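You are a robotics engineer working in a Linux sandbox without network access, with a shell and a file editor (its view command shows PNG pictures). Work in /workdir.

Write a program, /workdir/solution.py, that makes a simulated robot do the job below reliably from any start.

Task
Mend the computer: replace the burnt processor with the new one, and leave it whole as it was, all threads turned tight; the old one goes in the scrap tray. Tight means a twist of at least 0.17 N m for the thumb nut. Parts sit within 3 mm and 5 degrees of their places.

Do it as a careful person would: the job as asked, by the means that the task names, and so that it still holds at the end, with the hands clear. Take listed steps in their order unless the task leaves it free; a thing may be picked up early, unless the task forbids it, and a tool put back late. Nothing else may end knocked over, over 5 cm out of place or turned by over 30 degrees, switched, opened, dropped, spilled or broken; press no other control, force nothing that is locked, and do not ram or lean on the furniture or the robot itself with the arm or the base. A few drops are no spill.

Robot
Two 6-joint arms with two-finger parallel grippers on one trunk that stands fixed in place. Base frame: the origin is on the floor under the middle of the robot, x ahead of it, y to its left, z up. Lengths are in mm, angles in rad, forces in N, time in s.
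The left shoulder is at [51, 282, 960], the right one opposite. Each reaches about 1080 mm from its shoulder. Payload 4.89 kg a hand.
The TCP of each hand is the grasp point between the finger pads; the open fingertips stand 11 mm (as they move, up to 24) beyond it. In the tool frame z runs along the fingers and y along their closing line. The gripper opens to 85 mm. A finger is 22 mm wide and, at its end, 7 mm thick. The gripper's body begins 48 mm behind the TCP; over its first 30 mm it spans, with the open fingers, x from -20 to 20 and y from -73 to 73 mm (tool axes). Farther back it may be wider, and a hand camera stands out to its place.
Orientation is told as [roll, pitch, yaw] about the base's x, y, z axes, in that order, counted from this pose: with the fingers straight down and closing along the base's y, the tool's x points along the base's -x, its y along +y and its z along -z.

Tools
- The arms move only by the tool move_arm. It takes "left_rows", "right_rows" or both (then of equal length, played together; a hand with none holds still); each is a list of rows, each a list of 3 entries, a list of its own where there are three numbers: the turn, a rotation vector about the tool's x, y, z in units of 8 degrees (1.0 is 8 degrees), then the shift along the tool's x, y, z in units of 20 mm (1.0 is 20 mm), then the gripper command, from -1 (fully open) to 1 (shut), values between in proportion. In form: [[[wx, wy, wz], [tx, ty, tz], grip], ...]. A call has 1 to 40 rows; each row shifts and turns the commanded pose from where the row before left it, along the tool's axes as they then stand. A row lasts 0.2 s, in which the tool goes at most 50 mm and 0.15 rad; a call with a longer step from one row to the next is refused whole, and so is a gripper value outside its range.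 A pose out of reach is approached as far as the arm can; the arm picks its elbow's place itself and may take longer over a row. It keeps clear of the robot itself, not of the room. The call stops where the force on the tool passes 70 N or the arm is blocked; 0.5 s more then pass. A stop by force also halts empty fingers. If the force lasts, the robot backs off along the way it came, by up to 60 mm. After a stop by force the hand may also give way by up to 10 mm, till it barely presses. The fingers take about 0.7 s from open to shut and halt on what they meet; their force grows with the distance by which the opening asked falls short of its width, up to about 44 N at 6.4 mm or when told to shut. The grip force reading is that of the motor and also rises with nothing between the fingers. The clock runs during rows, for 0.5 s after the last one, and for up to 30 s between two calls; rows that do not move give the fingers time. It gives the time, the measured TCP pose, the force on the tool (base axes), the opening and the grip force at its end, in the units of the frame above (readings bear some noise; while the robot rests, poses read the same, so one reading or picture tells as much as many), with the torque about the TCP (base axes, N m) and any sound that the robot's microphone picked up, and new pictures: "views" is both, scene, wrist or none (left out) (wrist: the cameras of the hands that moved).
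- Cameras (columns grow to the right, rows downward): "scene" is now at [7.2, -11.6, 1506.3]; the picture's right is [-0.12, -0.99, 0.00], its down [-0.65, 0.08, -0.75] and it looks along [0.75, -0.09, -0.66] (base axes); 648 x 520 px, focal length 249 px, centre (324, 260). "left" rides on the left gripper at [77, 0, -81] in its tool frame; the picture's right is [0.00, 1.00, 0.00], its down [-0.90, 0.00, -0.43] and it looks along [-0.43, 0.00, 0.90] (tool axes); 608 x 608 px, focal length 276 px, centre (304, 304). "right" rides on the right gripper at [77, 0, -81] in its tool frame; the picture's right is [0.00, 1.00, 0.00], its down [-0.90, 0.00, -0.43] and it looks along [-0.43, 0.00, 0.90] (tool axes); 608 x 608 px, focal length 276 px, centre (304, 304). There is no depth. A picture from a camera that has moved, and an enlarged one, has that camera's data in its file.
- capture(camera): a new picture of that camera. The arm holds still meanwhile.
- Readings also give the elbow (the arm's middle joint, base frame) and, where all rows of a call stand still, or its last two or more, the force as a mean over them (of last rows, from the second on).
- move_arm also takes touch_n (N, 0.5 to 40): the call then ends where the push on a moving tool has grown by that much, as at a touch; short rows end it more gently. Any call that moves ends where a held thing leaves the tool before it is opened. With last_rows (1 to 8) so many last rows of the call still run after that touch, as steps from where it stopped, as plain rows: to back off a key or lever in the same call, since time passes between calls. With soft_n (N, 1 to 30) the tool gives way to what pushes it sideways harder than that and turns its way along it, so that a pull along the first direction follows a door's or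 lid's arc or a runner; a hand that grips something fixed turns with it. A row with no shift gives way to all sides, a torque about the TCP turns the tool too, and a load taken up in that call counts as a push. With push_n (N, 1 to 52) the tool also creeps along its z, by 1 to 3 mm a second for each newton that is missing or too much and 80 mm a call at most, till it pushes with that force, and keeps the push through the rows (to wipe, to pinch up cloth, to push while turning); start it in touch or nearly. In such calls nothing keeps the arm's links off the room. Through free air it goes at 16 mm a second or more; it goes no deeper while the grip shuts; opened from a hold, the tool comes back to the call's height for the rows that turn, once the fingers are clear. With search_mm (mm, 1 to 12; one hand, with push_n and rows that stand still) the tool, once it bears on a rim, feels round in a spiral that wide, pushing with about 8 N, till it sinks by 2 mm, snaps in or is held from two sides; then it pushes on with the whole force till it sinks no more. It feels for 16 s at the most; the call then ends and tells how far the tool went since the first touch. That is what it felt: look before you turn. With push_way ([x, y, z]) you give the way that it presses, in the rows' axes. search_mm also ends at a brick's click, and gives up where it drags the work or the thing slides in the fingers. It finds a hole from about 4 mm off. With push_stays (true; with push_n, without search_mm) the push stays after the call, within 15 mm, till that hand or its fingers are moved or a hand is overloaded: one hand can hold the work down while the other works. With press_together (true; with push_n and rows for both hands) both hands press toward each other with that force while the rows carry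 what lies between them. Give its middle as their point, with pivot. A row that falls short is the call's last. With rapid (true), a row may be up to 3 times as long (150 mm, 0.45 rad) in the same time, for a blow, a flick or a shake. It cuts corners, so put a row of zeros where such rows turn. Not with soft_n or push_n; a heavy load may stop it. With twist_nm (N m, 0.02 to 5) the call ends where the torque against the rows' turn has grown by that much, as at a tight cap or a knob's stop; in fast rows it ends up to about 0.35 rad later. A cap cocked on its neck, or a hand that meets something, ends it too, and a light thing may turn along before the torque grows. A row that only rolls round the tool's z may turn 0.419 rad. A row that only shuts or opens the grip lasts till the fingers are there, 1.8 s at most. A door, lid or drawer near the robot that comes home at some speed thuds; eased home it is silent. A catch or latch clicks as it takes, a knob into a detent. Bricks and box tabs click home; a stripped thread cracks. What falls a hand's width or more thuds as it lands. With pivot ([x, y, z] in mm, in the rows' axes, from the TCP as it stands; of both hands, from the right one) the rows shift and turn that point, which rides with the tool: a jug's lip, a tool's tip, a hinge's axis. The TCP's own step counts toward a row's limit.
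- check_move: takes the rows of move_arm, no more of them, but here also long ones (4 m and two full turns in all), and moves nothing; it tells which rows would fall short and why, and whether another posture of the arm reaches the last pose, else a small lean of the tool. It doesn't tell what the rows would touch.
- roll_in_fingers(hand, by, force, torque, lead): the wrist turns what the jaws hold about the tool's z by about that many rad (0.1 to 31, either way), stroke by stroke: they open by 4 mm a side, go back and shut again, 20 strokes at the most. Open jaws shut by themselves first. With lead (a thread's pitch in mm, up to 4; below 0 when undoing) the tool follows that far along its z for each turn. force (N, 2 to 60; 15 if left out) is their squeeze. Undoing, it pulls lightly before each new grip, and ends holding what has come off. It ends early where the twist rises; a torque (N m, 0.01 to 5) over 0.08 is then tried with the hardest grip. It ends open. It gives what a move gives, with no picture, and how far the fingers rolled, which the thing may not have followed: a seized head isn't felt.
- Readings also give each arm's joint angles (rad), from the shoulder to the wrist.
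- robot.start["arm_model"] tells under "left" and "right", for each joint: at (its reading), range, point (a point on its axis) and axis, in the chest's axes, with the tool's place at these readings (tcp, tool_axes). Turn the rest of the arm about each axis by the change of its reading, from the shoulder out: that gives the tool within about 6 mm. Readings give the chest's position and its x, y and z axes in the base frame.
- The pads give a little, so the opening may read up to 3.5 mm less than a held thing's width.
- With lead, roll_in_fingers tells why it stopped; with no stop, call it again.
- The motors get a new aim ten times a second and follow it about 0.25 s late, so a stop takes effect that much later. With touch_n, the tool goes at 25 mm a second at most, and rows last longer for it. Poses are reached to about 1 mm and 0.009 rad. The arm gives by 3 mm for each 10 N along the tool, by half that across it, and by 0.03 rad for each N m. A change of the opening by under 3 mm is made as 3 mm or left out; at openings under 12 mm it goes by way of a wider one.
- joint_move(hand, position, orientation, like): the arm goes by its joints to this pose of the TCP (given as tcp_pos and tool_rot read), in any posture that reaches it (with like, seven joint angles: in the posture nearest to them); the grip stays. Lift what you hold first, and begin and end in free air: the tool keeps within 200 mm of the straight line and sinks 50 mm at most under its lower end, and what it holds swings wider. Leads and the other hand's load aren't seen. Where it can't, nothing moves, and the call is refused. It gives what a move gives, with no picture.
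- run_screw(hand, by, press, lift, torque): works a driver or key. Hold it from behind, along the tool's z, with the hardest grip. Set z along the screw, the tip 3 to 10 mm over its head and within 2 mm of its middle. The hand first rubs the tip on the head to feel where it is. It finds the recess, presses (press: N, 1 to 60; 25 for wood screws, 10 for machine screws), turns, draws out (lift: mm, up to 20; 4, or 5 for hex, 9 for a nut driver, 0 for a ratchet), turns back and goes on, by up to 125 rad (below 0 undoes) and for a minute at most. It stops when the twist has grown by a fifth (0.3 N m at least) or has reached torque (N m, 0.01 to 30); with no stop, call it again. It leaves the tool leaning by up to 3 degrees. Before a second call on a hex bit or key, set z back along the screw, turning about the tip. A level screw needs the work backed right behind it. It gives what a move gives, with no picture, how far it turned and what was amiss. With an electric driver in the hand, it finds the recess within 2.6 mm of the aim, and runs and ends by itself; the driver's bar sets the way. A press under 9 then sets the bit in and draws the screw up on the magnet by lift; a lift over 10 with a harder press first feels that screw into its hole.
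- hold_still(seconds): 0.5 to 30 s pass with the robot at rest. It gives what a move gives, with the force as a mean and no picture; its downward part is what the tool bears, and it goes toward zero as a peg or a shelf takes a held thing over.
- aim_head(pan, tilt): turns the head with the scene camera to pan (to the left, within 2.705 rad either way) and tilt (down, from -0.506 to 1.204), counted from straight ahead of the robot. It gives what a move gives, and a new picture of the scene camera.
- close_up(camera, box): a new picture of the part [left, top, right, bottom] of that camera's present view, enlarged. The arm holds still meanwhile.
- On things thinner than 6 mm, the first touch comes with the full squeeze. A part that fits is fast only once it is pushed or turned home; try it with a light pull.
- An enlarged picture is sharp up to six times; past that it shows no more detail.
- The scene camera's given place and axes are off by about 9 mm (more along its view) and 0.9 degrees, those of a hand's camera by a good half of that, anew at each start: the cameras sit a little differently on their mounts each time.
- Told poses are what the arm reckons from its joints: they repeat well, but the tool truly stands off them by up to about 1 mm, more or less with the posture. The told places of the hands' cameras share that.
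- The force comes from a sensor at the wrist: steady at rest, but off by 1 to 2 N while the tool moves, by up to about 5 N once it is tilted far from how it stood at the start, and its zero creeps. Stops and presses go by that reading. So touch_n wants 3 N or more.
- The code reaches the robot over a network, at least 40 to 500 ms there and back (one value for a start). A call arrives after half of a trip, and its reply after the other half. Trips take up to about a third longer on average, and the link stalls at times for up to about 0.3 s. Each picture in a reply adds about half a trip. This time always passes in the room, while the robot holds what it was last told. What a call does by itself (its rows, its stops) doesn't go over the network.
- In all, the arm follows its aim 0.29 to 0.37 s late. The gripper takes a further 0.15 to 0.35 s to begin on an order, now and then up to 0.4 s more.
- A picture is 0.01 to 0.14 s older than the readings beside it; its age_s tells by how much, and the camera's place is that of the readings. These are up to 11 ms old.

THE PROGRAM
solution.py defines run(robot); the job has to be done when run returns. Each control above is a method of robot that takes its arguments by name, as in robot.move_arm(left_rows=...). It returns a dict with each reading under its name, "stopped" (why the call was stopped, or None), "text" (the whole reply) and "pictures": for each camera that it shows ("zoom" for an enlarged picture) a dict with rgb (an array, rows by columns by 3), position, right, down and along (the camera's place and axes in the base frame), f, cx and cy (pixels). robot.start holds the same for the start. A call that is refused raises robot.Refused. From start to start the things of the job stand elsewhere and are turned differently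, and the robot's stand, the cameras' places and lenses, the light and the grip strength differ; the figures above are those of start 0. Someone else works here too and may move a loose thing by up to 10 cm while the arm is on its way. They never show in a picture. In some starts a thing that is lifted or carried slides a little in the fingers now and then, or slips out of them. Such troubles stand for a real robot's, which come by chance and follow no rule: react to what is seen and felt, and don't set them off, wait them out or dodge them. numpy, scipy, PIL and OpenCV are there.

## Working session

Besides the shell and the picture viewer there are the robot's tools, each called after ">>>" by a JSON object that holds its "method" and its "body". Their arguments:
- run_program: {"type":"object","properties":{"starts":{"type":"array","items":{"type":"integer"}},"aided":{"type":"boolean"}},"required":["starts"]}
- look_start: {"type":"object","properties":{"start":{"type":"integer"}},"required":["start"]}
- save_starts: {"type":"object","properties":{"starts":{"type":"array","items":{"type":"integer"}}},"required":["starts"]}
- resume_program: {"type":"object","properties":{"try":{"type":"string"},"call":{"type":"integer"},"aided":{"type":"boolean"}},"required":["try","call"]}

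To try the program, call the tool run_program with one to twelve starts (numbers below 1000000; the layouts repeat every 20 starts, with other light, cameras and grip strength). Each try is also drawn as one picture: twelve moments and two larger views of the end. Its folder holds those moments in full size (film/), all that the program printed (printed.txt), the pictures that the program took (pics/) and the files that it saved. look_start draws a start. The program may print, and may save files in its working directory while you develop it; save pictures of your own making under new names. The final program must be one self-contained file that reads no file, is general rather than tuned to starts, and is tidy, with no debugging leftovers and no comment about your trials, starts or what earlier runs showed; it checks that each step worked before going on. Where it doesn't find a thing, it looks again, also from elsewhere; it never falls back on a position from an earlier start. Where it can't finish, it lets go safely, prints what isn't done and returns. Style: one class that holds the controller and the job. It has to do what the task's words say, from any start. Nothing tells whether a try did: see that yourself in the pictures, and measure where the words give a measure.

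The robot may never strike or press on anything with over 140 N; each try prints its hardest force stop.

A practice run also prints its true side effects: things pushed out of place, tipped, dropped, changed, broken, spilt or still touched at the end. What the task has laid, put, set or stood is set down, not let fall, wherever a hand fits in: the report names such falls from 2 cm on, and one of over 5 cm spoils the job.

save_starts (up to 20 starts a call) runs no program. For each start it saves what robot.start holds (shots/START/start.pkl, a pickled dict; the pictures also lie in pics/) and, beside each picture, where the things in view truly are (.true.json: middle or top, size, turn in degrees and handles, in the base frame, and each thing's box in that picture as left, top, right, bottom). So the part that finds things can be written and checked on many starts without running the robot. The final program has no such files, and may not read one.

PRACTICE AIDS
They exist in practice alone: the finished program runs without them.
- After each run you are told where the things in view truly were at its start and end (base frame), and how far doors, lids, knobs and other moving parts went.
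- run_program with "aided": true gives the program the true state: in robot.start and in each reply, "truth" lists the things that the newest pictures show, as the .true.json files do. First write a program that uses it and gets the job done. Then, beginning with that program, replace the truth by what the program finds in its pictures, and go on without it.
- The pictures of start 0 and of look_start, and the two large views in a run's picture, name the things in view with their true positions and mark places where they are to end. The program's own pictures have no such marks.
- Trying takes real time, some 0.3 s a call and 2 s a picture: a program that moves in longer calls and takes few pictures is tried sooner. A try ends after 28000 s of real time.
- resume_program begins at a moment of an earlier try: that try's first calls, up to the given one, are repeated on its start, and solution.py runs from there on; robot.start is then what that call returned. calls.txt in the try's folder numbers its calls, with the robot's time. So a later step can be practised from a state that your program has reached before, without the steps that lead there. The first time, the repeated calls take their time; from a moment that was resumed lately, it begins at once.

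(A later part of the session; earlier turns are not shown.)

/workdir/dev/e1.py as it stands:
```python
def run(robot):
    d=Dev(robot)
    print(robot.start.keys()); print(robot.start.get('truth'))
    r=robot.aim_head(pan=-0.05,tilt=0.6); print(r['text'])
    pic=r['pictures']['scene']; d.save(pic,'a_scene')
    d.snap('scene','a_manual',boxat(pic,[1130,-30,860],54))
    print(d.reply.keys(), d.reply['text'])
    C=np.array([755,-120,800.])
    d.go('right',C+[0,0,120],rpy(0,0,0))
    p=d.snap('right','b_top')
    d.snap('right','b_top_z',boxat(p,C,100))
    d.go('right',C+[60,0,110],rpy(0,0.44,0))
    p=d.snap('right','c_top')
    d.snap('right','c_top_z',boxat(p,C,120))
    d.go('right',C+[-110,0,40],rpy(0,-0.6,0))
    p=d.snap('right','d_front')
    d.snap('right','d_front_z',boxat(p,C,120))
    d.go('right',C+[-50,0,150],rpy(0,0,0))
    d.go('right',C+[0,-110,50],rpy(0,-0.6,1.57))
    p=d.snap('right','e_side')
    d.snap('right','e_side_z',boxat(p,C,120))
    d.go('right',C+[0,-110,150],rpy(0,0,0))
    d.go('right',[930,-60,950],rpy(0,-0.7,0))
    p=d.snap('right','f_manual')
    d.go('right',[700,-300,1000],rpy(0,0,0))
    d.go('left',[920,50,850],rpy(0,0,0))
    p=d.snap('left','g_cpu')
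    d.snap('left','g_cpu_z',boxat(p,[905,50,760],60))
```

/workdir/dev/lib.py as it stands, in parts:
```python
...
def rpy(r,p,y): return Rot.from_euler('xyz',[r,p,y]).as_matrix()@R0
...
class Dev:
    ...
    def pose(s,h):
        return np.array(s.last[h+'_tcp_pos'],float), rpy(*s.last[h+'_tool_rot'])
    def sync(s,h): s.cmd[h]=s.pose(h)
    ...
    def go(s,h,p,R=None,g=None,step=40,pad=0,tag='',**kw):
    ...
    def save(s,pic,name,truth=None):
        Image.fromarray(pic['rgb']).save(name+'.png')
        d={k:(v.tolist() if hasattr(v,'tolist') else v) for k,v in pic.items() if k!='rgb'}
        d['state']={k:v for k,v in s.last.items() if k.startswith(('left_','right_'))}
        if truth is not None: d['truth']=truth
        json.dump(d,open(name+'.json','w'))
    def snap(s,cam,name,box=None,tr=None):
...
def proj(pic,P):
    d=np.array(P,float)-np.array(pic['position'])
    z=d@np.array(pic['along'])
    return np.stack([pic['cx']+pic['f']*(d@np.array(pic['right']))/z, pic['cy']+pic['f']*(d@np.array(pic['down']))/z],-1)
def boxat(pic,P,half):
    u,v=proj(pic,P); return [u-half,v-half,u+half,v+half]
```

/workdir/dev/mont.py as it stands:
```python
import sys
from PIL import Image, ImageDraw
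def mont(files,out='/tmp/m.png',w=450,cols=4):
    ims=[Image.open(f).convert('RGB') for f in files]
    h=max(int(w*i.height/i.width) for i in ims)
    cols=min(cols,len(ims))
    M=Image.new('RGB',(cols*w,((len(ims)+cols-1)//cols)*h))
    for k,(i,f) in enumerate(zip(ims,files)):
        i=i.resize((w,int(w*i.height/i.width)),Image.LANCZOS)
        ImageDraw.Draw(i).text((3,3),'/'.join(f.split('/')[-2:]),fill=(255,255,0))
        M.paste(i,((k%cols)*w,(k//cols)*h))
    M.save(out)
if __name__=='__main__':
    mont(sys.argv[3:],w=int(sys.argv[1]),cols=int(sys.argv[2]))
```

```bash
cd /workdir; cut -c1-170 runs/006*/printed.txt | grep -v "^ go\|new proc" | head -70; r=runs/006_start0; python3 dev/mont.py 500 4 $r/bar_a.png $r/bar_b.png $r/bar_grip.png $r/bar_held.png $r/fan_a.png $r/fan_b.png $r/fan_grip.png $r/fan_held.png $r/cooler_a.png $r/cooler_b.png $r/cooler_grip.png $r/cooler_held.png
```

```text
   T ['copper cooler', [755.0, -120.0, 798.0], [100.0, 56.0, 38.0], -90.0, 0, [779.0, 818.0]]
   T ['cooler fan', [755.0, -120.0, 811.0], [50.0, 50.0, 12.0], -90.0, 0, [805.0, 817.0]]
   T ['clamp bar', [755.0, -120.0, 821.0], [104.0, 16.0, 6.0], -90.0, 0, [818.0, 824.0]]
 grip 1.00 |t 209.6 p [755.1, -120.3, 841.9] r [-0.002, -0.002, 1.566] F [-1.5, -0.7, -0.1] Tz 0.05 o 16.0 gf 43.7 stop 
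   T ['copper cooler', [755.0, -120.0, 798.0], [100.0, 56.0, 38.0], -90.0, 0, [779.0, 818.0]]
   T ['cooler fan', [755.0, -120.0, 811.0], [50.0, 50.0, 12.0], -90.0, 0, [805.0, 817.0]]
   T ['clamp bar', [756.0, -120.0, 821.0], [104.0, 16.0, 6.0], -90.0, 0, [818.0, 824.0]]
lift go [ 755.  -120.   862.2] |t 211.7 p [755.8, -120.2, 862.0] r [0.002, 0.0, 1.567] F [-0.1, -0.5, -0.8] Tz -0.03 o 16.0 gf 44.1 stop 
held |t 213.7 p [756.0, -120.5, 869.8] r [0.002, 0.0, 1.567] F [0.0, -0.5, -0.4] Tz -0.05 o 16.0 gf 43.5 stop 
   T ['copper cooler', [755.0, -120.0, 798.0], [100.0, 56.0, 38.0], -90.0, 0, [779.0, 818.0]]
   T ['cooler fan', [755.0, -120.0, 811.0], [50.0, 50.0, 12.0], -90.0, 0, [805.0, 817.0]]
   T ['clamp bar', [757.0, -120.0, 849.0], [104.0, 16.0, 6.0], -90.0, 0, [845.0, 852.0]]
set go [ 840.  -310.   769.7] |t 219.3 p [840.1, -310.8, 773.3] r [0.002, -0.001, 1.567] F [0.2, -0.8, 0.7] Tz -0.01 o 16.0 gf 43.8 stop stopped in row 6 (right hand): th
 grip 0.34 |t 220.6 p [840.1, -310.8, 773.3] r [0.002, -0.001, 1.567] F [0.2, -0.5, -0.7] Tz -0.01 o 27.7 gf 0.0 stop 
   T ['copper cooler', [755.0, -120.0, 798.0], [100.0, 56.0, 38.0], -90.0, 0, [779.0, 818.0]]
   T ['cooler fan', [755.0, -120.0, 811.0], [50.0, 50.0, 12.0], -90.0, 0, [805.0, 817.0]]
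   T ['clamp bar', [841.0, -311.0, 752.0], [104.0, 16.0, 6.0], -90.0, 0, [749.0, 755.0]]
   T ['copper cooler', [755.0, -120.0, 798.0], [100.0, 56.0, 38.0], -90.0, 0, [779.0, 818.0]]
   T ['cooler fan', [755.0, -120.0, 811.0], [50.0, 50.0, 12.0], -90.0, 0, [805.0, 817.0]]
   T ['clamp bar', [841.0, -311.0, 752.0], [104.0, 16.0, 6.0], -90.0, 0, [749.0, 755.0]]
 grip 1.00 |t 241.7 p [754.9, -119.8, 830.6] r [-0.001, 0.002, -1.569] F [-0.1, -0.3, 0.5] Tz 0.01 o 50.1 gf 43.2 stop 
   T ['copper cooler', [755.0, -120.0, 798.0], [100.0, 56.0, 38.0], -90.0, 0, [779.0, 818.0]]
   T ['cooler fan', [756.0, -120.0, 811.0], [50.0, 50.0, 12.0], -90.0, 0, [805.0, 817.0]]
   T ['clamp bar', [841.0, -311.0, 752.0], [104.0, 16.0, 6.0], -90.0, 0, [749.0, 755.0]]
lift go [ 755.  -120.   850.8] |t 243.7 p [754.9, -120.1, 851.2] r [-0.001, 0.002, -1.569] F [-0.6, -0.3, -0.2] Tz -0.02 o 50.1 gf 43.7 stop 
held |t 245.9 p [754.8, -120.1, 870.9] r [-0.001, 0.002, -1.569] F [-0.4, 0.0, -0.2] Tz -0.01 o 50.1 gf 43.4 stop 
   T ['copper cooler', [755.0, -120.0, 798.0], [100.0, 56.0, 38.0], -90.0, 0, [779.0, 818.0]]
   T ['cooler fan', [756.0, -120.0, 851.0], [50.0, 50.0, 12.0], -90.0, 0, [845.0, 857.0]]
   T ['clamp bar', [841.0, -311.0, 752.0], [104.0, 16.0, 6.0], -90.0, 0, [749.0, 755.0]]
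set go [720.   40.  770.8] |t 251.2 p [720.4, 39.9, 774.5] r [-0.001, 0.002, -1.569] F [-0.3, 0.4, 0.5] Tz 0.02 o 50.1 gf 43.4 stop stopped in row 6 (left hand): the forc
 grip -0.46 |t 252.5 p [720.4, 39.9, 774.6] r [-0.001, 0.002, -1.569] F [-0.4, 0.2, 0.4] Tz 0.01 o 61.6 gf 0.0 stop 
   T ['copper cooler', [755.0, -120.0, 798.0], [100.0, 56.0, 38.0], -90.0, 0, [779.0, 818.0]]
   T ['cooler fan', [721.0, 40.0, 755.0], [50.0, 50.0, 12.0], -90.0, 0, [749.0, 761.0]]
   T ['clamp bar', [841.0, -311.0, 752.0], [104.0, 16.0, 6.0], -90.0, 0, [749.0, 755.0]]
   T ['copper cooler', [755.0, -120.0, 798.0], [100.0, 56.0, 38.0], -90.0, 0, [779.0, 818.0]]
   T ['cooler fan', [721.0, 40.0, 755.0], [50.0, 50.0, 12.0], -90.0, 0, [749.0, 761.0]]
   T ['clamp bar', [841.0, -311.0, 752.0], [104.0, 16.0, 6.0], -90.0, 0, [749.0, 755.0]]
 grip 1.00 |t 273.8 p [754.9, -120.9, 808.9] r [0.002, 0.0, 1.566] F [-0.5, -1.0, 0.5] Tz 0.0 o 56.0 gf 43.7 stop 
   T ['copper cooler', [756.0, -120.0, 798.0], [100.0, 56.0, 38.0], -90.0, 0, [779.0, 818.0]]
   T ['cooler fan', [721.0, 40.0, 755.0], [50.0, 50.0, 12.0], -90.0, 0, [749.0, 761.0]]
   T ['clamp bar', [841.0, -311.0, 752.0], [104.0, 16.0, 6.0], -90.0, 0, [749.0, 755.0]]
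lift go [ 755.  -120.   829.7] |t 275.8 p [754.7, -121.0, 828.7] r [0.003, 0.0, 1.566] F [-0.2, -0.4, -4.5] Tz -0.04 o 56.0 gf 42.9 stop 
held |t 278.4 p [754.6, -121.0, 874.8] r [0.002, 0.0, 1.566] F [-0.2, -0.6, -4.5] Tz -0.04 o 56.0 gf 44.0 stop 
   T ['copper cooler', [755.0, -120.0, 864.0], [100.0, 56.0, 38.0], -90.0, 0, [845.0, 883.0]]
   T ['cooler fan', [721.0, 40.0, 755.0], [50.0, 50.0, 12.0], -90.0, 0, [749.0, 761.0]]
   T ['clamp bar', [841.0, -311.0, 752.0], [104.0, 16.0, 6.0], -90.0, 0, [749.0, 755.0]]
   T ['burnt processor', [755.0, -120.0, 776.0], [40.0, 40.0, 6.0], -90.0, 0, [773.0, 779.0]]
set go [ 705.  -310.   775.7] |t 283.8 p [704.6, -310.9, 778.9] r [0.002, 0.0, 1.566] F [0.4, -0.9, -3.1] Tz -0.03 o 56.0 gf 43.5 stop stopped in row 6 (right hand): the 
 grip -0.60 |t 285.1 p [704.6, -310.9, 778.9] r [0.002, 0.0, 1.566] F [-0.1, -0.4, -0.1] Tz -0.01 o 68.3 gf 0.1 stop 
   T ['copper cooler', [706.0, -310.0, 768.0], [100.0, 56.0, 38.0], -90.0, 0, [749.0, 787.0]]
   T ['cooler fan', [721.0, 40.0, 755.0], [50.0, 50.0, 12.0], -90.0, 0, [749.0, 761.0]]
   T ['clamp bar', [841.0, -311.0, 752.0], [104.0, 16.0, 6.0], -90.0, 0, [749.0, 755.0]]
   T ['copper cooler', [706.0, -310.0, 768.0], [100.0, 56.0, 38.0], -90.0, 0, [749.0, 787.0]]
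   T ['cooler fan', [721.0, 40.0, 755.0], [50.0, 50.0, 12.0], -90.0, 0, [749.0, 761.0]]
   T ['clamp bar', [841.0, -311.0, 752.0], [104.0, 16.0, 6.0], -90.0, 0, [749.0, 755.0]]
   T ['burnt processor', [755.0, -120.0, 776.0], [40.0, 40.0, 6.0], -90.0, 0, [773.0, 779.0]]
wall 145.910169839859
```

View /tmp/m.png

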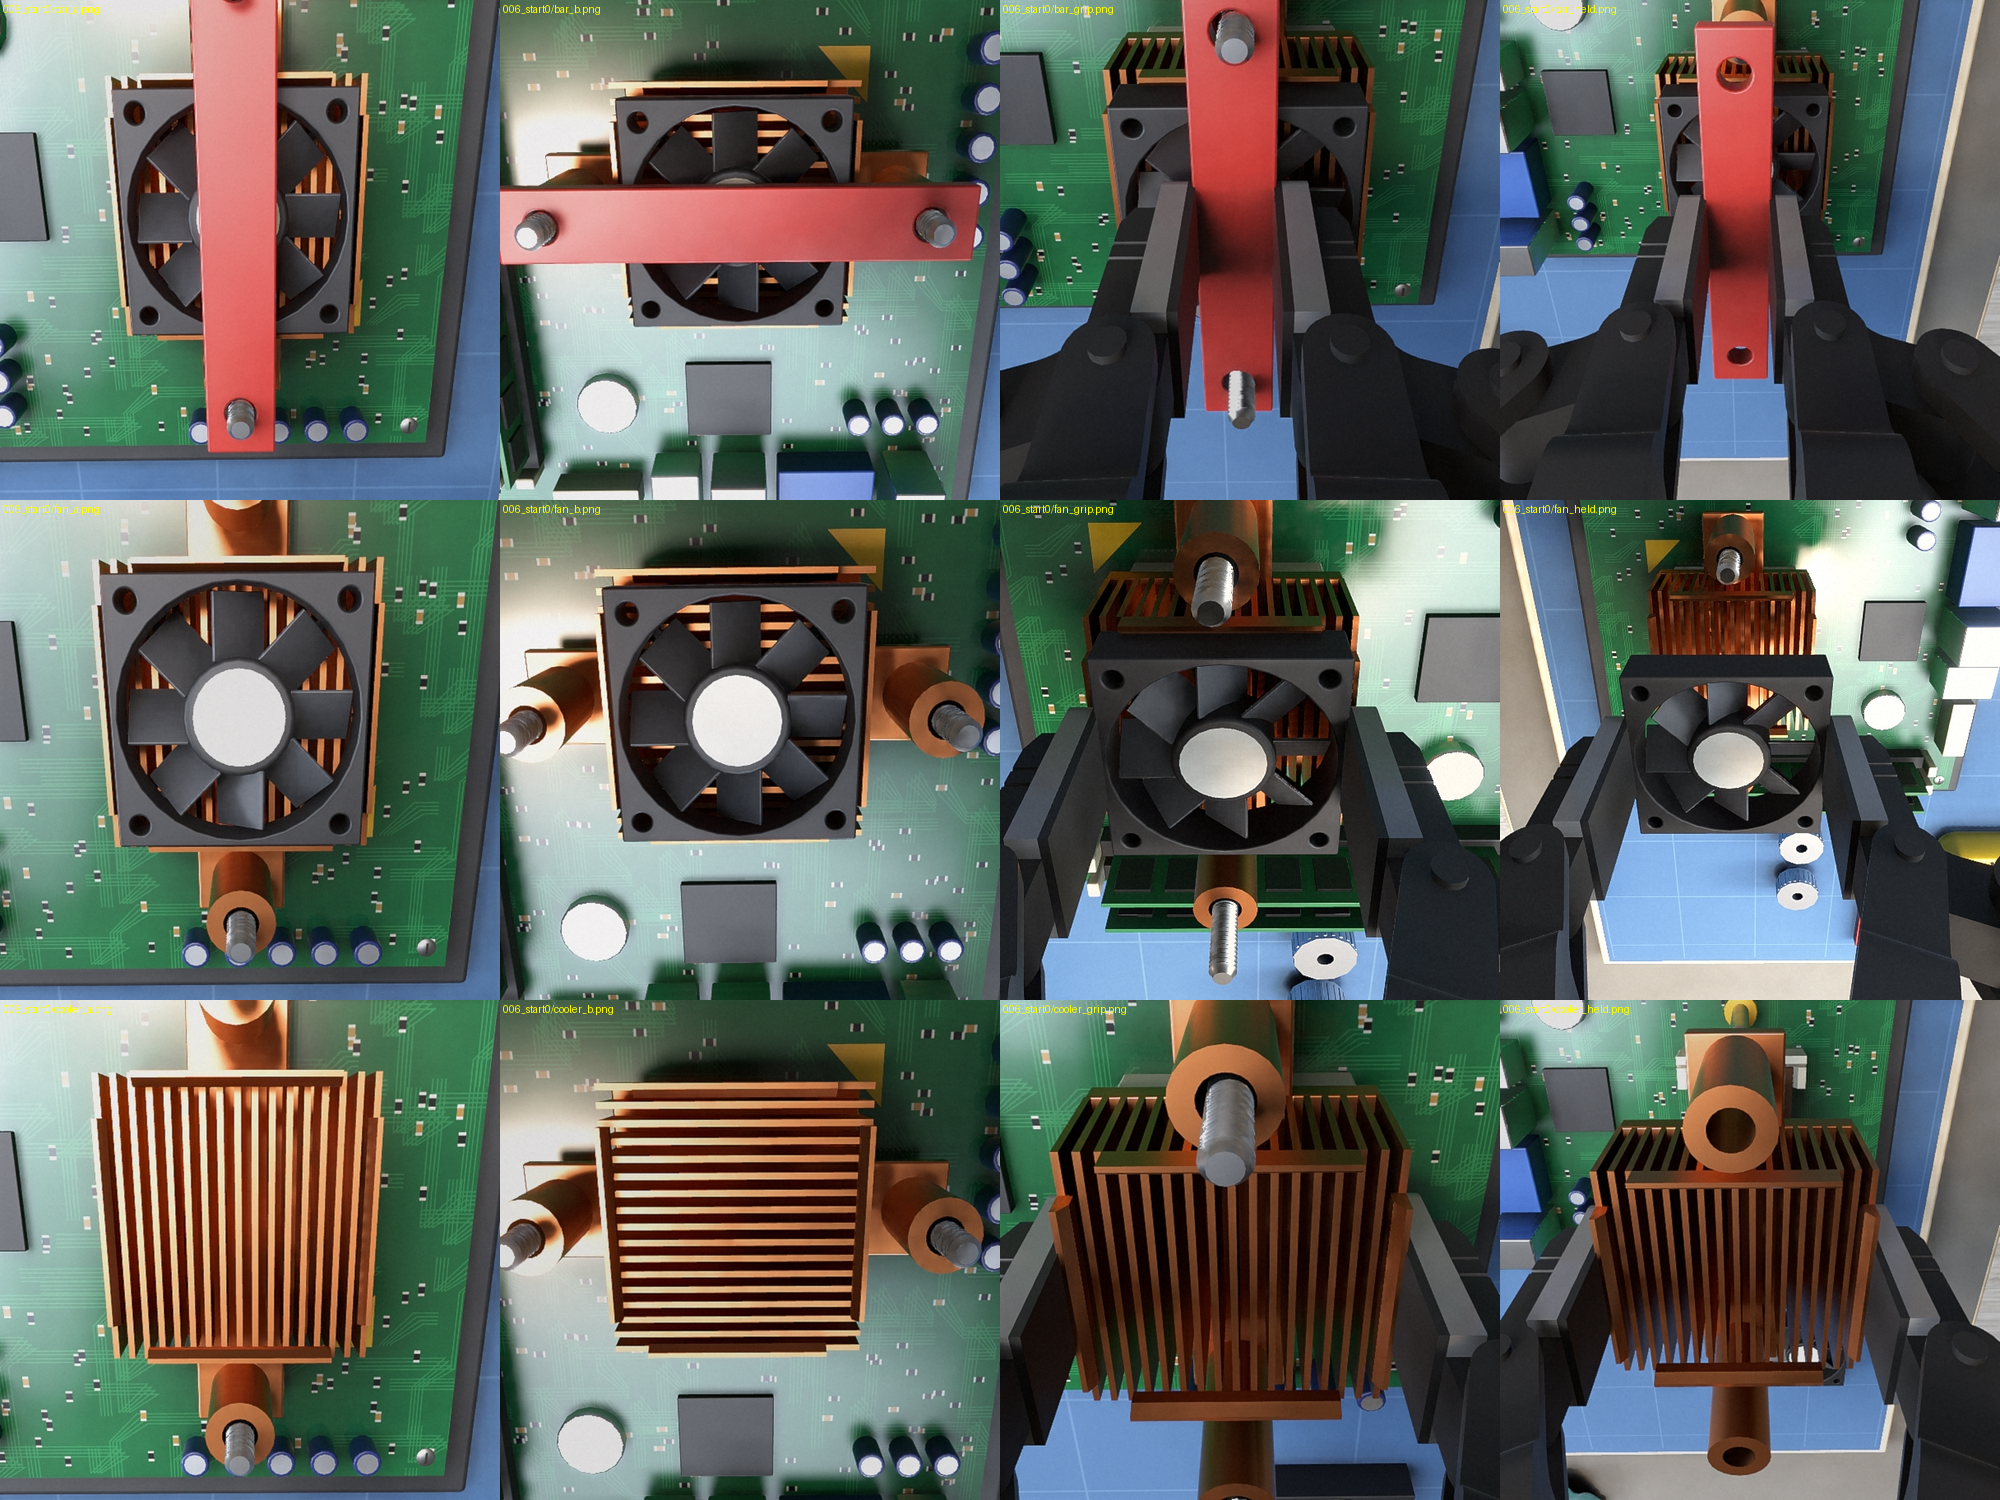

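```bash
cd /workdir; r=runs/006_start0; python3 dev/mont.py 608 2 $r/cpu_a.png $r/cpu_b.png
```

```text
(no output)
```

View /tmp/m.png

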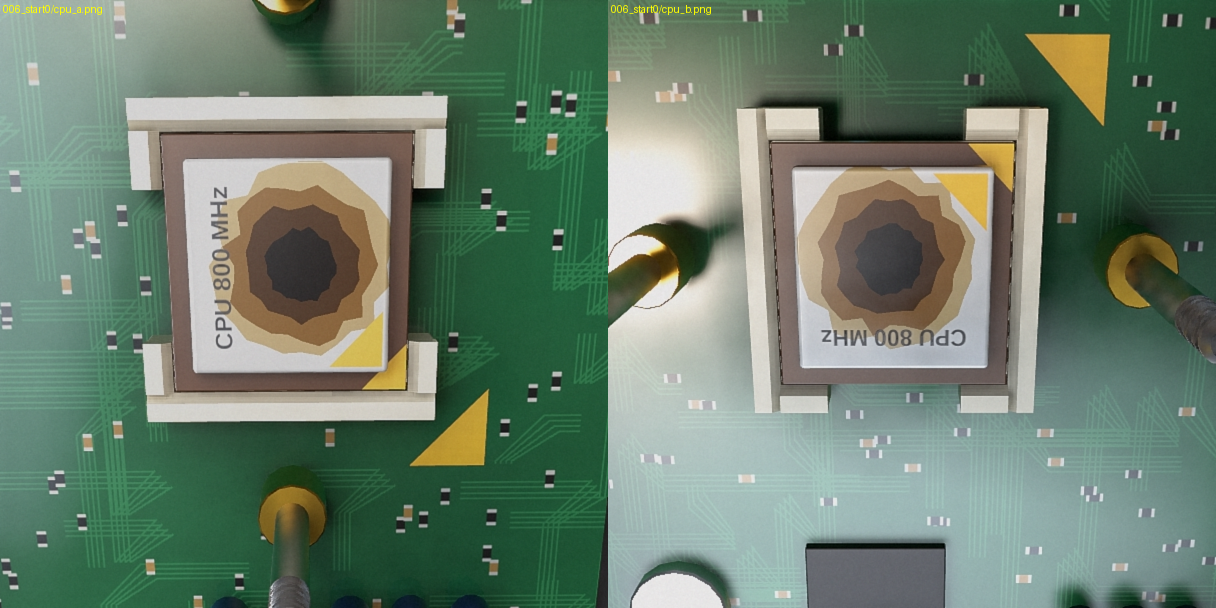

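```bash
cd /workdir; cat > dev/off.py <<'EOF'
import json,glob,numpy as np,cv2
exec(open('/workdir/dev/lib.py').read())
def load(f):
    f=f.replace('.png','').replace('.json','')
    j=json.load(open(f+'.json')); j['rgb']=np.array(Image.open(f+'.png').convert('RGB'))
    for k in('position','right','down','along'): j[k]=np.array(j[k],float)
    return j
def rect(pic,z,x0,x1,y0,y1,res):
    X,Y=np.meshgrid(np.arange(x0,x1,res),np.arange(y0,y1,res),indexing='ij')
    uv=proj(pic,np.stack([X,Y,np.full_like(X,z)],-1)).astype(np.float32)-0.5
    return cv2.remap(pic['rgb'],uv[...,0],uv[...,1],cv2.INTER_CUBIC)
EOF
python3 - <<'EOF'
exec(open('/workdir/dev/off.py').read())
p=load('runs/002_start0/b_top')
im=rect(p,749,640,1000,-420,180,0.4)
for x in range(650,1000,50): cv2.putText(im,str(x),(0,int((x-640)/.4)),0,0.5,(255,0,0)); cv2.line(im,(0,int((x-640)/.4)),(60,int((x-640)/.4)),(255,0,0))
for y in range(-420,180,50): cv2.putText(im,str(y),(int((y+420)/.4),12),0,0.5,(255,0,0)); cv2.line(im,(int((y+420)/.4),0),(int((y+420)/.4),60),(255,0,0))
Image.fromarray(im).save('/tmp/m.png')
for f in sorted(glob.glob('/workdir/runs/00[256]_start0/*.json')):
    j=json.load(open(f))
    if 'scene' in f or 'a_manual' in f or '_z' in f or '/n' in f: continue
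    h=min(['left','right'],key=lambda h:np.linalg.norm(np.array(j['state'][h+'_tcp_pos'])-j['position']))
    p=np.array(j['state'][h+'_tcp_pos']);R=rpy(*j['state'][h+'_tool_rot'])
    Rc=np.array([j['right'],j['down'],j['along']]).T
    print(f[-16:],h,np.round(np.array(j['position'])-p-R@[77,0,-81],1),j['state'][h+'_tool_rot'],np.round(R.T@Rc[:,2],4))
EOF
```

```text
tart0/b_top.json right [ 1.7 -0.2 -1.1] [-0.004, 0.004, 0.0] [-0.4301  0.0018  0.9028]
tart0/c_top.json right [ 1.3  0.1 -0.3] [0.005, 0.384, 0.004] [-0.4299  0.0017  0.9028]
rt0/d_front.json right [ 1.4  0.4 -0.8] [0.0, -0.597, -0.005] [-0.4293 -0.0015  0.9031]
art0/e_side.json right [ 1.2  0.1 -1.2] [0.002, -0.599, 1.569] [-0.431  -0.0016  0.9024]
t0/f_manual.json right [ 1.3  0.4 -1.3] [0.0, -0.697, -0.004] [-4.296e-01 -6.000e-04  9.029e-01]
tart0/g_cpu.json left [0.4 1.  2.2] [0.0, -0.002, 0.0] [-4.307e-01  5.000e-04  9.025e-01]
tart0/bar_a.json right [ 1.3  0.3 -0.8] [0.002, 0.002, 1.562] [-4.323e-01  4.000e-04  9.017e-01]
tart0/bar_b.json right [ 1.7  0.  -0.7] [0.0, -0.002, -0.005] [-4.289e-01  6.000e-04  9.034e-01]
t0/bar_down.json right [ 1.4  0.4 -0.7] [0.002, -0.001, 1.567] [-4.315e-01 -3.000e-04  9.021e-01]
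t0/bar_grip.json right [ 1.6  0.4 -0.3] [-0.002, -0.002, 1.566] [-0.4307  0.0014  0.9026]
t0/bar_held.json right [ 1.2  0.2 -0.9] [0.002, 0.0, 1.567] [-4.309e-01 -4.000e-04  9.024e-01]
t0/cooler_a.json right [ 1.4  0.5 -0.8] [0.001, 0.003, 1.569] [-4.304e-01  9.000e-04  9.026e-01]
t0/cooler_b.json right [ 1.7 -0.2 -1. ] [-0.002, 0.004, -0.004] [-0.4301  0.0022  0.9029]
cooler_down.json right [ 1.4  0.1 -0.8] [0.002, 0.0, 1.566] [-4.315e-01  8.000e-04  9.021e-01]
cooler_grip.json right [ 1.6  0.5 -0.8] [0.002, 0.0, 1.566] [-4.316e-01  7.000e-04  9.020e-01]
cooler_held.json right [ 1.8  0.2 -0.8] [0.002, 0.0, 1.566] [-4.310e-01  7.000e-04  9.024e-01]
tart0/cpu_a.json right [ 1.6  0.  -1. ] [0.002, 0.002, 1.566] [-4.321e-01 -1.000e-04  9.018e-01]
tart0/cpu_b.json right [ 1.7  0.3 -0.7] [0.0, 0.0, 0.002] [-4.296e-01  5.000e-04  9.030e-01]
tart0/fan_a.json right [ 1.5  0.5 -0.6] [0.0, 0.004, 1.566] [-4.327e-01  8.000e-04  9.016e-01]
tart0/fan_b.json right [ 1.7  0.2 -1. ] [0.0, 0.002, -0.009] [-4.305e-01 -7.000e-04  9.025e-01]
t0/fan_down.json left [0.3 0.4 1.6] [-0.001, 0.002, -1.569] [-0.4298  0.      0.9029]
t0/fan_grip.json left [0.6 0.7 1.6] [-0.001, 0.002, -1.569] [-4.292e-01 -1.000e-04  9.032e-01]
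t0/fan_held.json left [0.4 0.8 1.4] [-0.001, 0.002, -1.569] [-4.294e-01  2.000e-04  9.031e-01]
```

View /tmp/m.png

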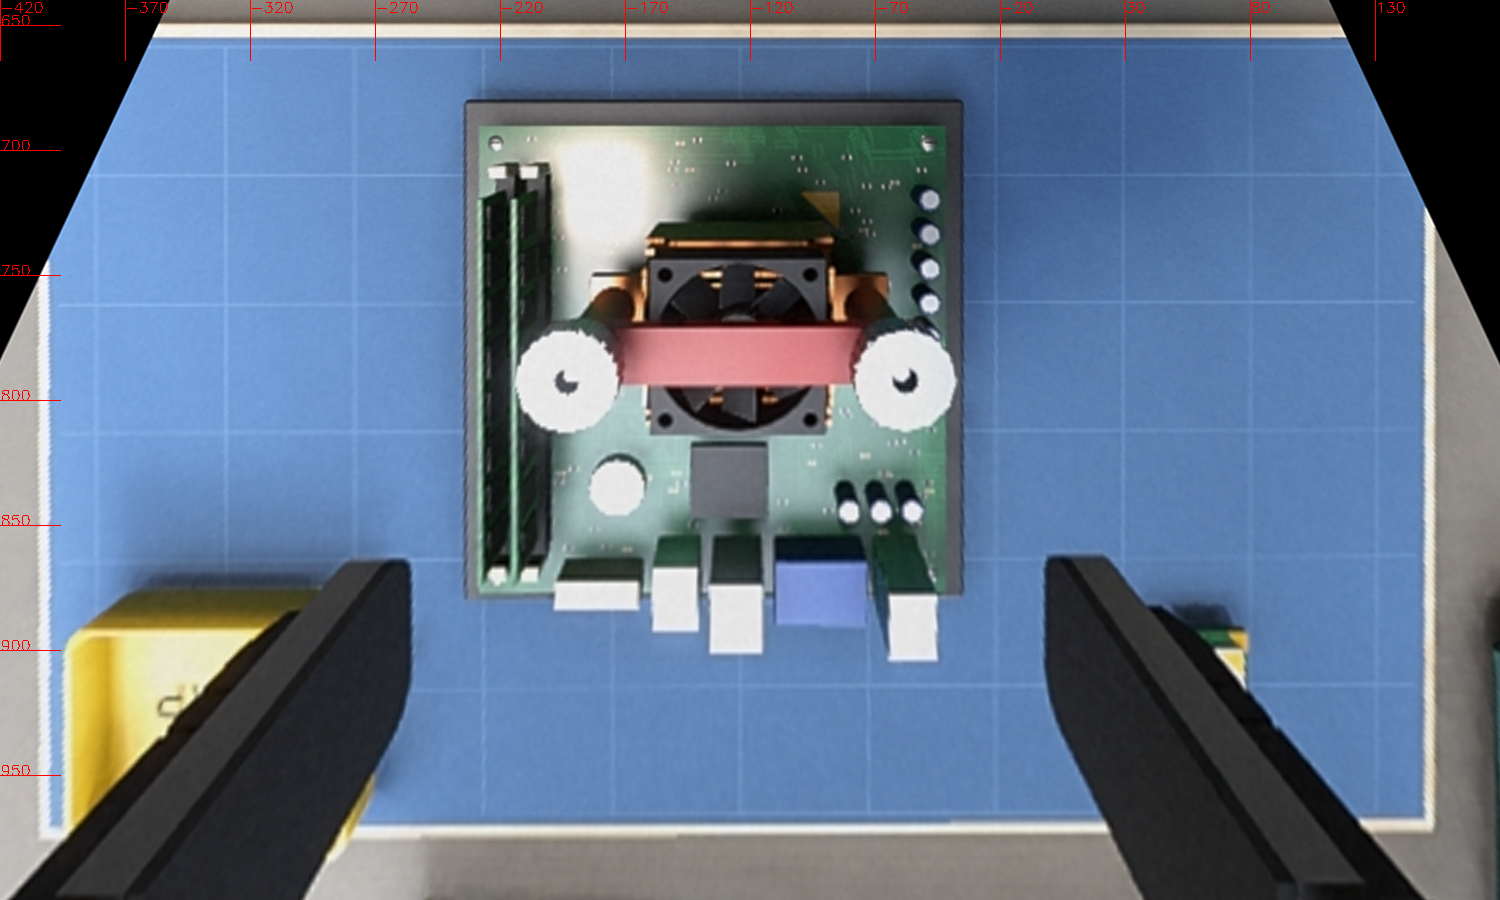

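```bash
cd /workdir; cat > dev/e6.py <<'EOF'
def run(robot):
    d=Dev(robot)
    T={t['name']:t for t in robot.start['truth']}
    C=np.array(T['clamp bar']['centre'])
    r=robot.aim_head(pan=0,tilt=0.75); d.save(r['pictures']['scene'],'scene',r['truth'])
    for h,s in(('right',-1),('left',1)):
        P=np.array([C[0]+20,C[1]+s*150,930])
        k=0
        for dp,ang in [((0,0,0),(0,0,-2.1)),((0,0,0),(0,0,-0.7)),((0,0,0),(0,0,0.7)),((0,0,0),(0,0,2.1)),((-80,s*60,-60),(0,0,0)),((0,s*30,-100),(0,0,-s*1.571)),((-30,0,-30),(0,-0.45,0))]:
            if k==0: 
                d.go(h,P,rpy(0,0,0))
            d.go(h,P+dp+[0,0,4],rpy(*ang)); d.go(h,P+dp)
            d.snap(h,'cal_%s_%d'%(h,k)); k+=1
        d.go(h,[C[0],C[1]-s*20,915],rpy(0,0,-s*1.571))
        d.snap(h,'cal_%s_%d'%(h,k))
        d.snap(h,'top_%s'%h,boxat(d.reply['pictures'][h],C+[0,0,10],110))
        d.go(h,[620,s*350,1000],rpy(0,0,0))
    r=robot.aim_head(pan=0,tilt=0.75); d.save(r['pictures']['scene'],'scene2',r['truth'])
    d.snap('scene','scene_z',boxat(r['pictures']['scene'],[C[0]+60,C[1],750],100))
    print('wall',time.time()-d.w0)
EOF
cat dev/lib.py dev/e6.py > solution.py
```

```text
(no output)
```

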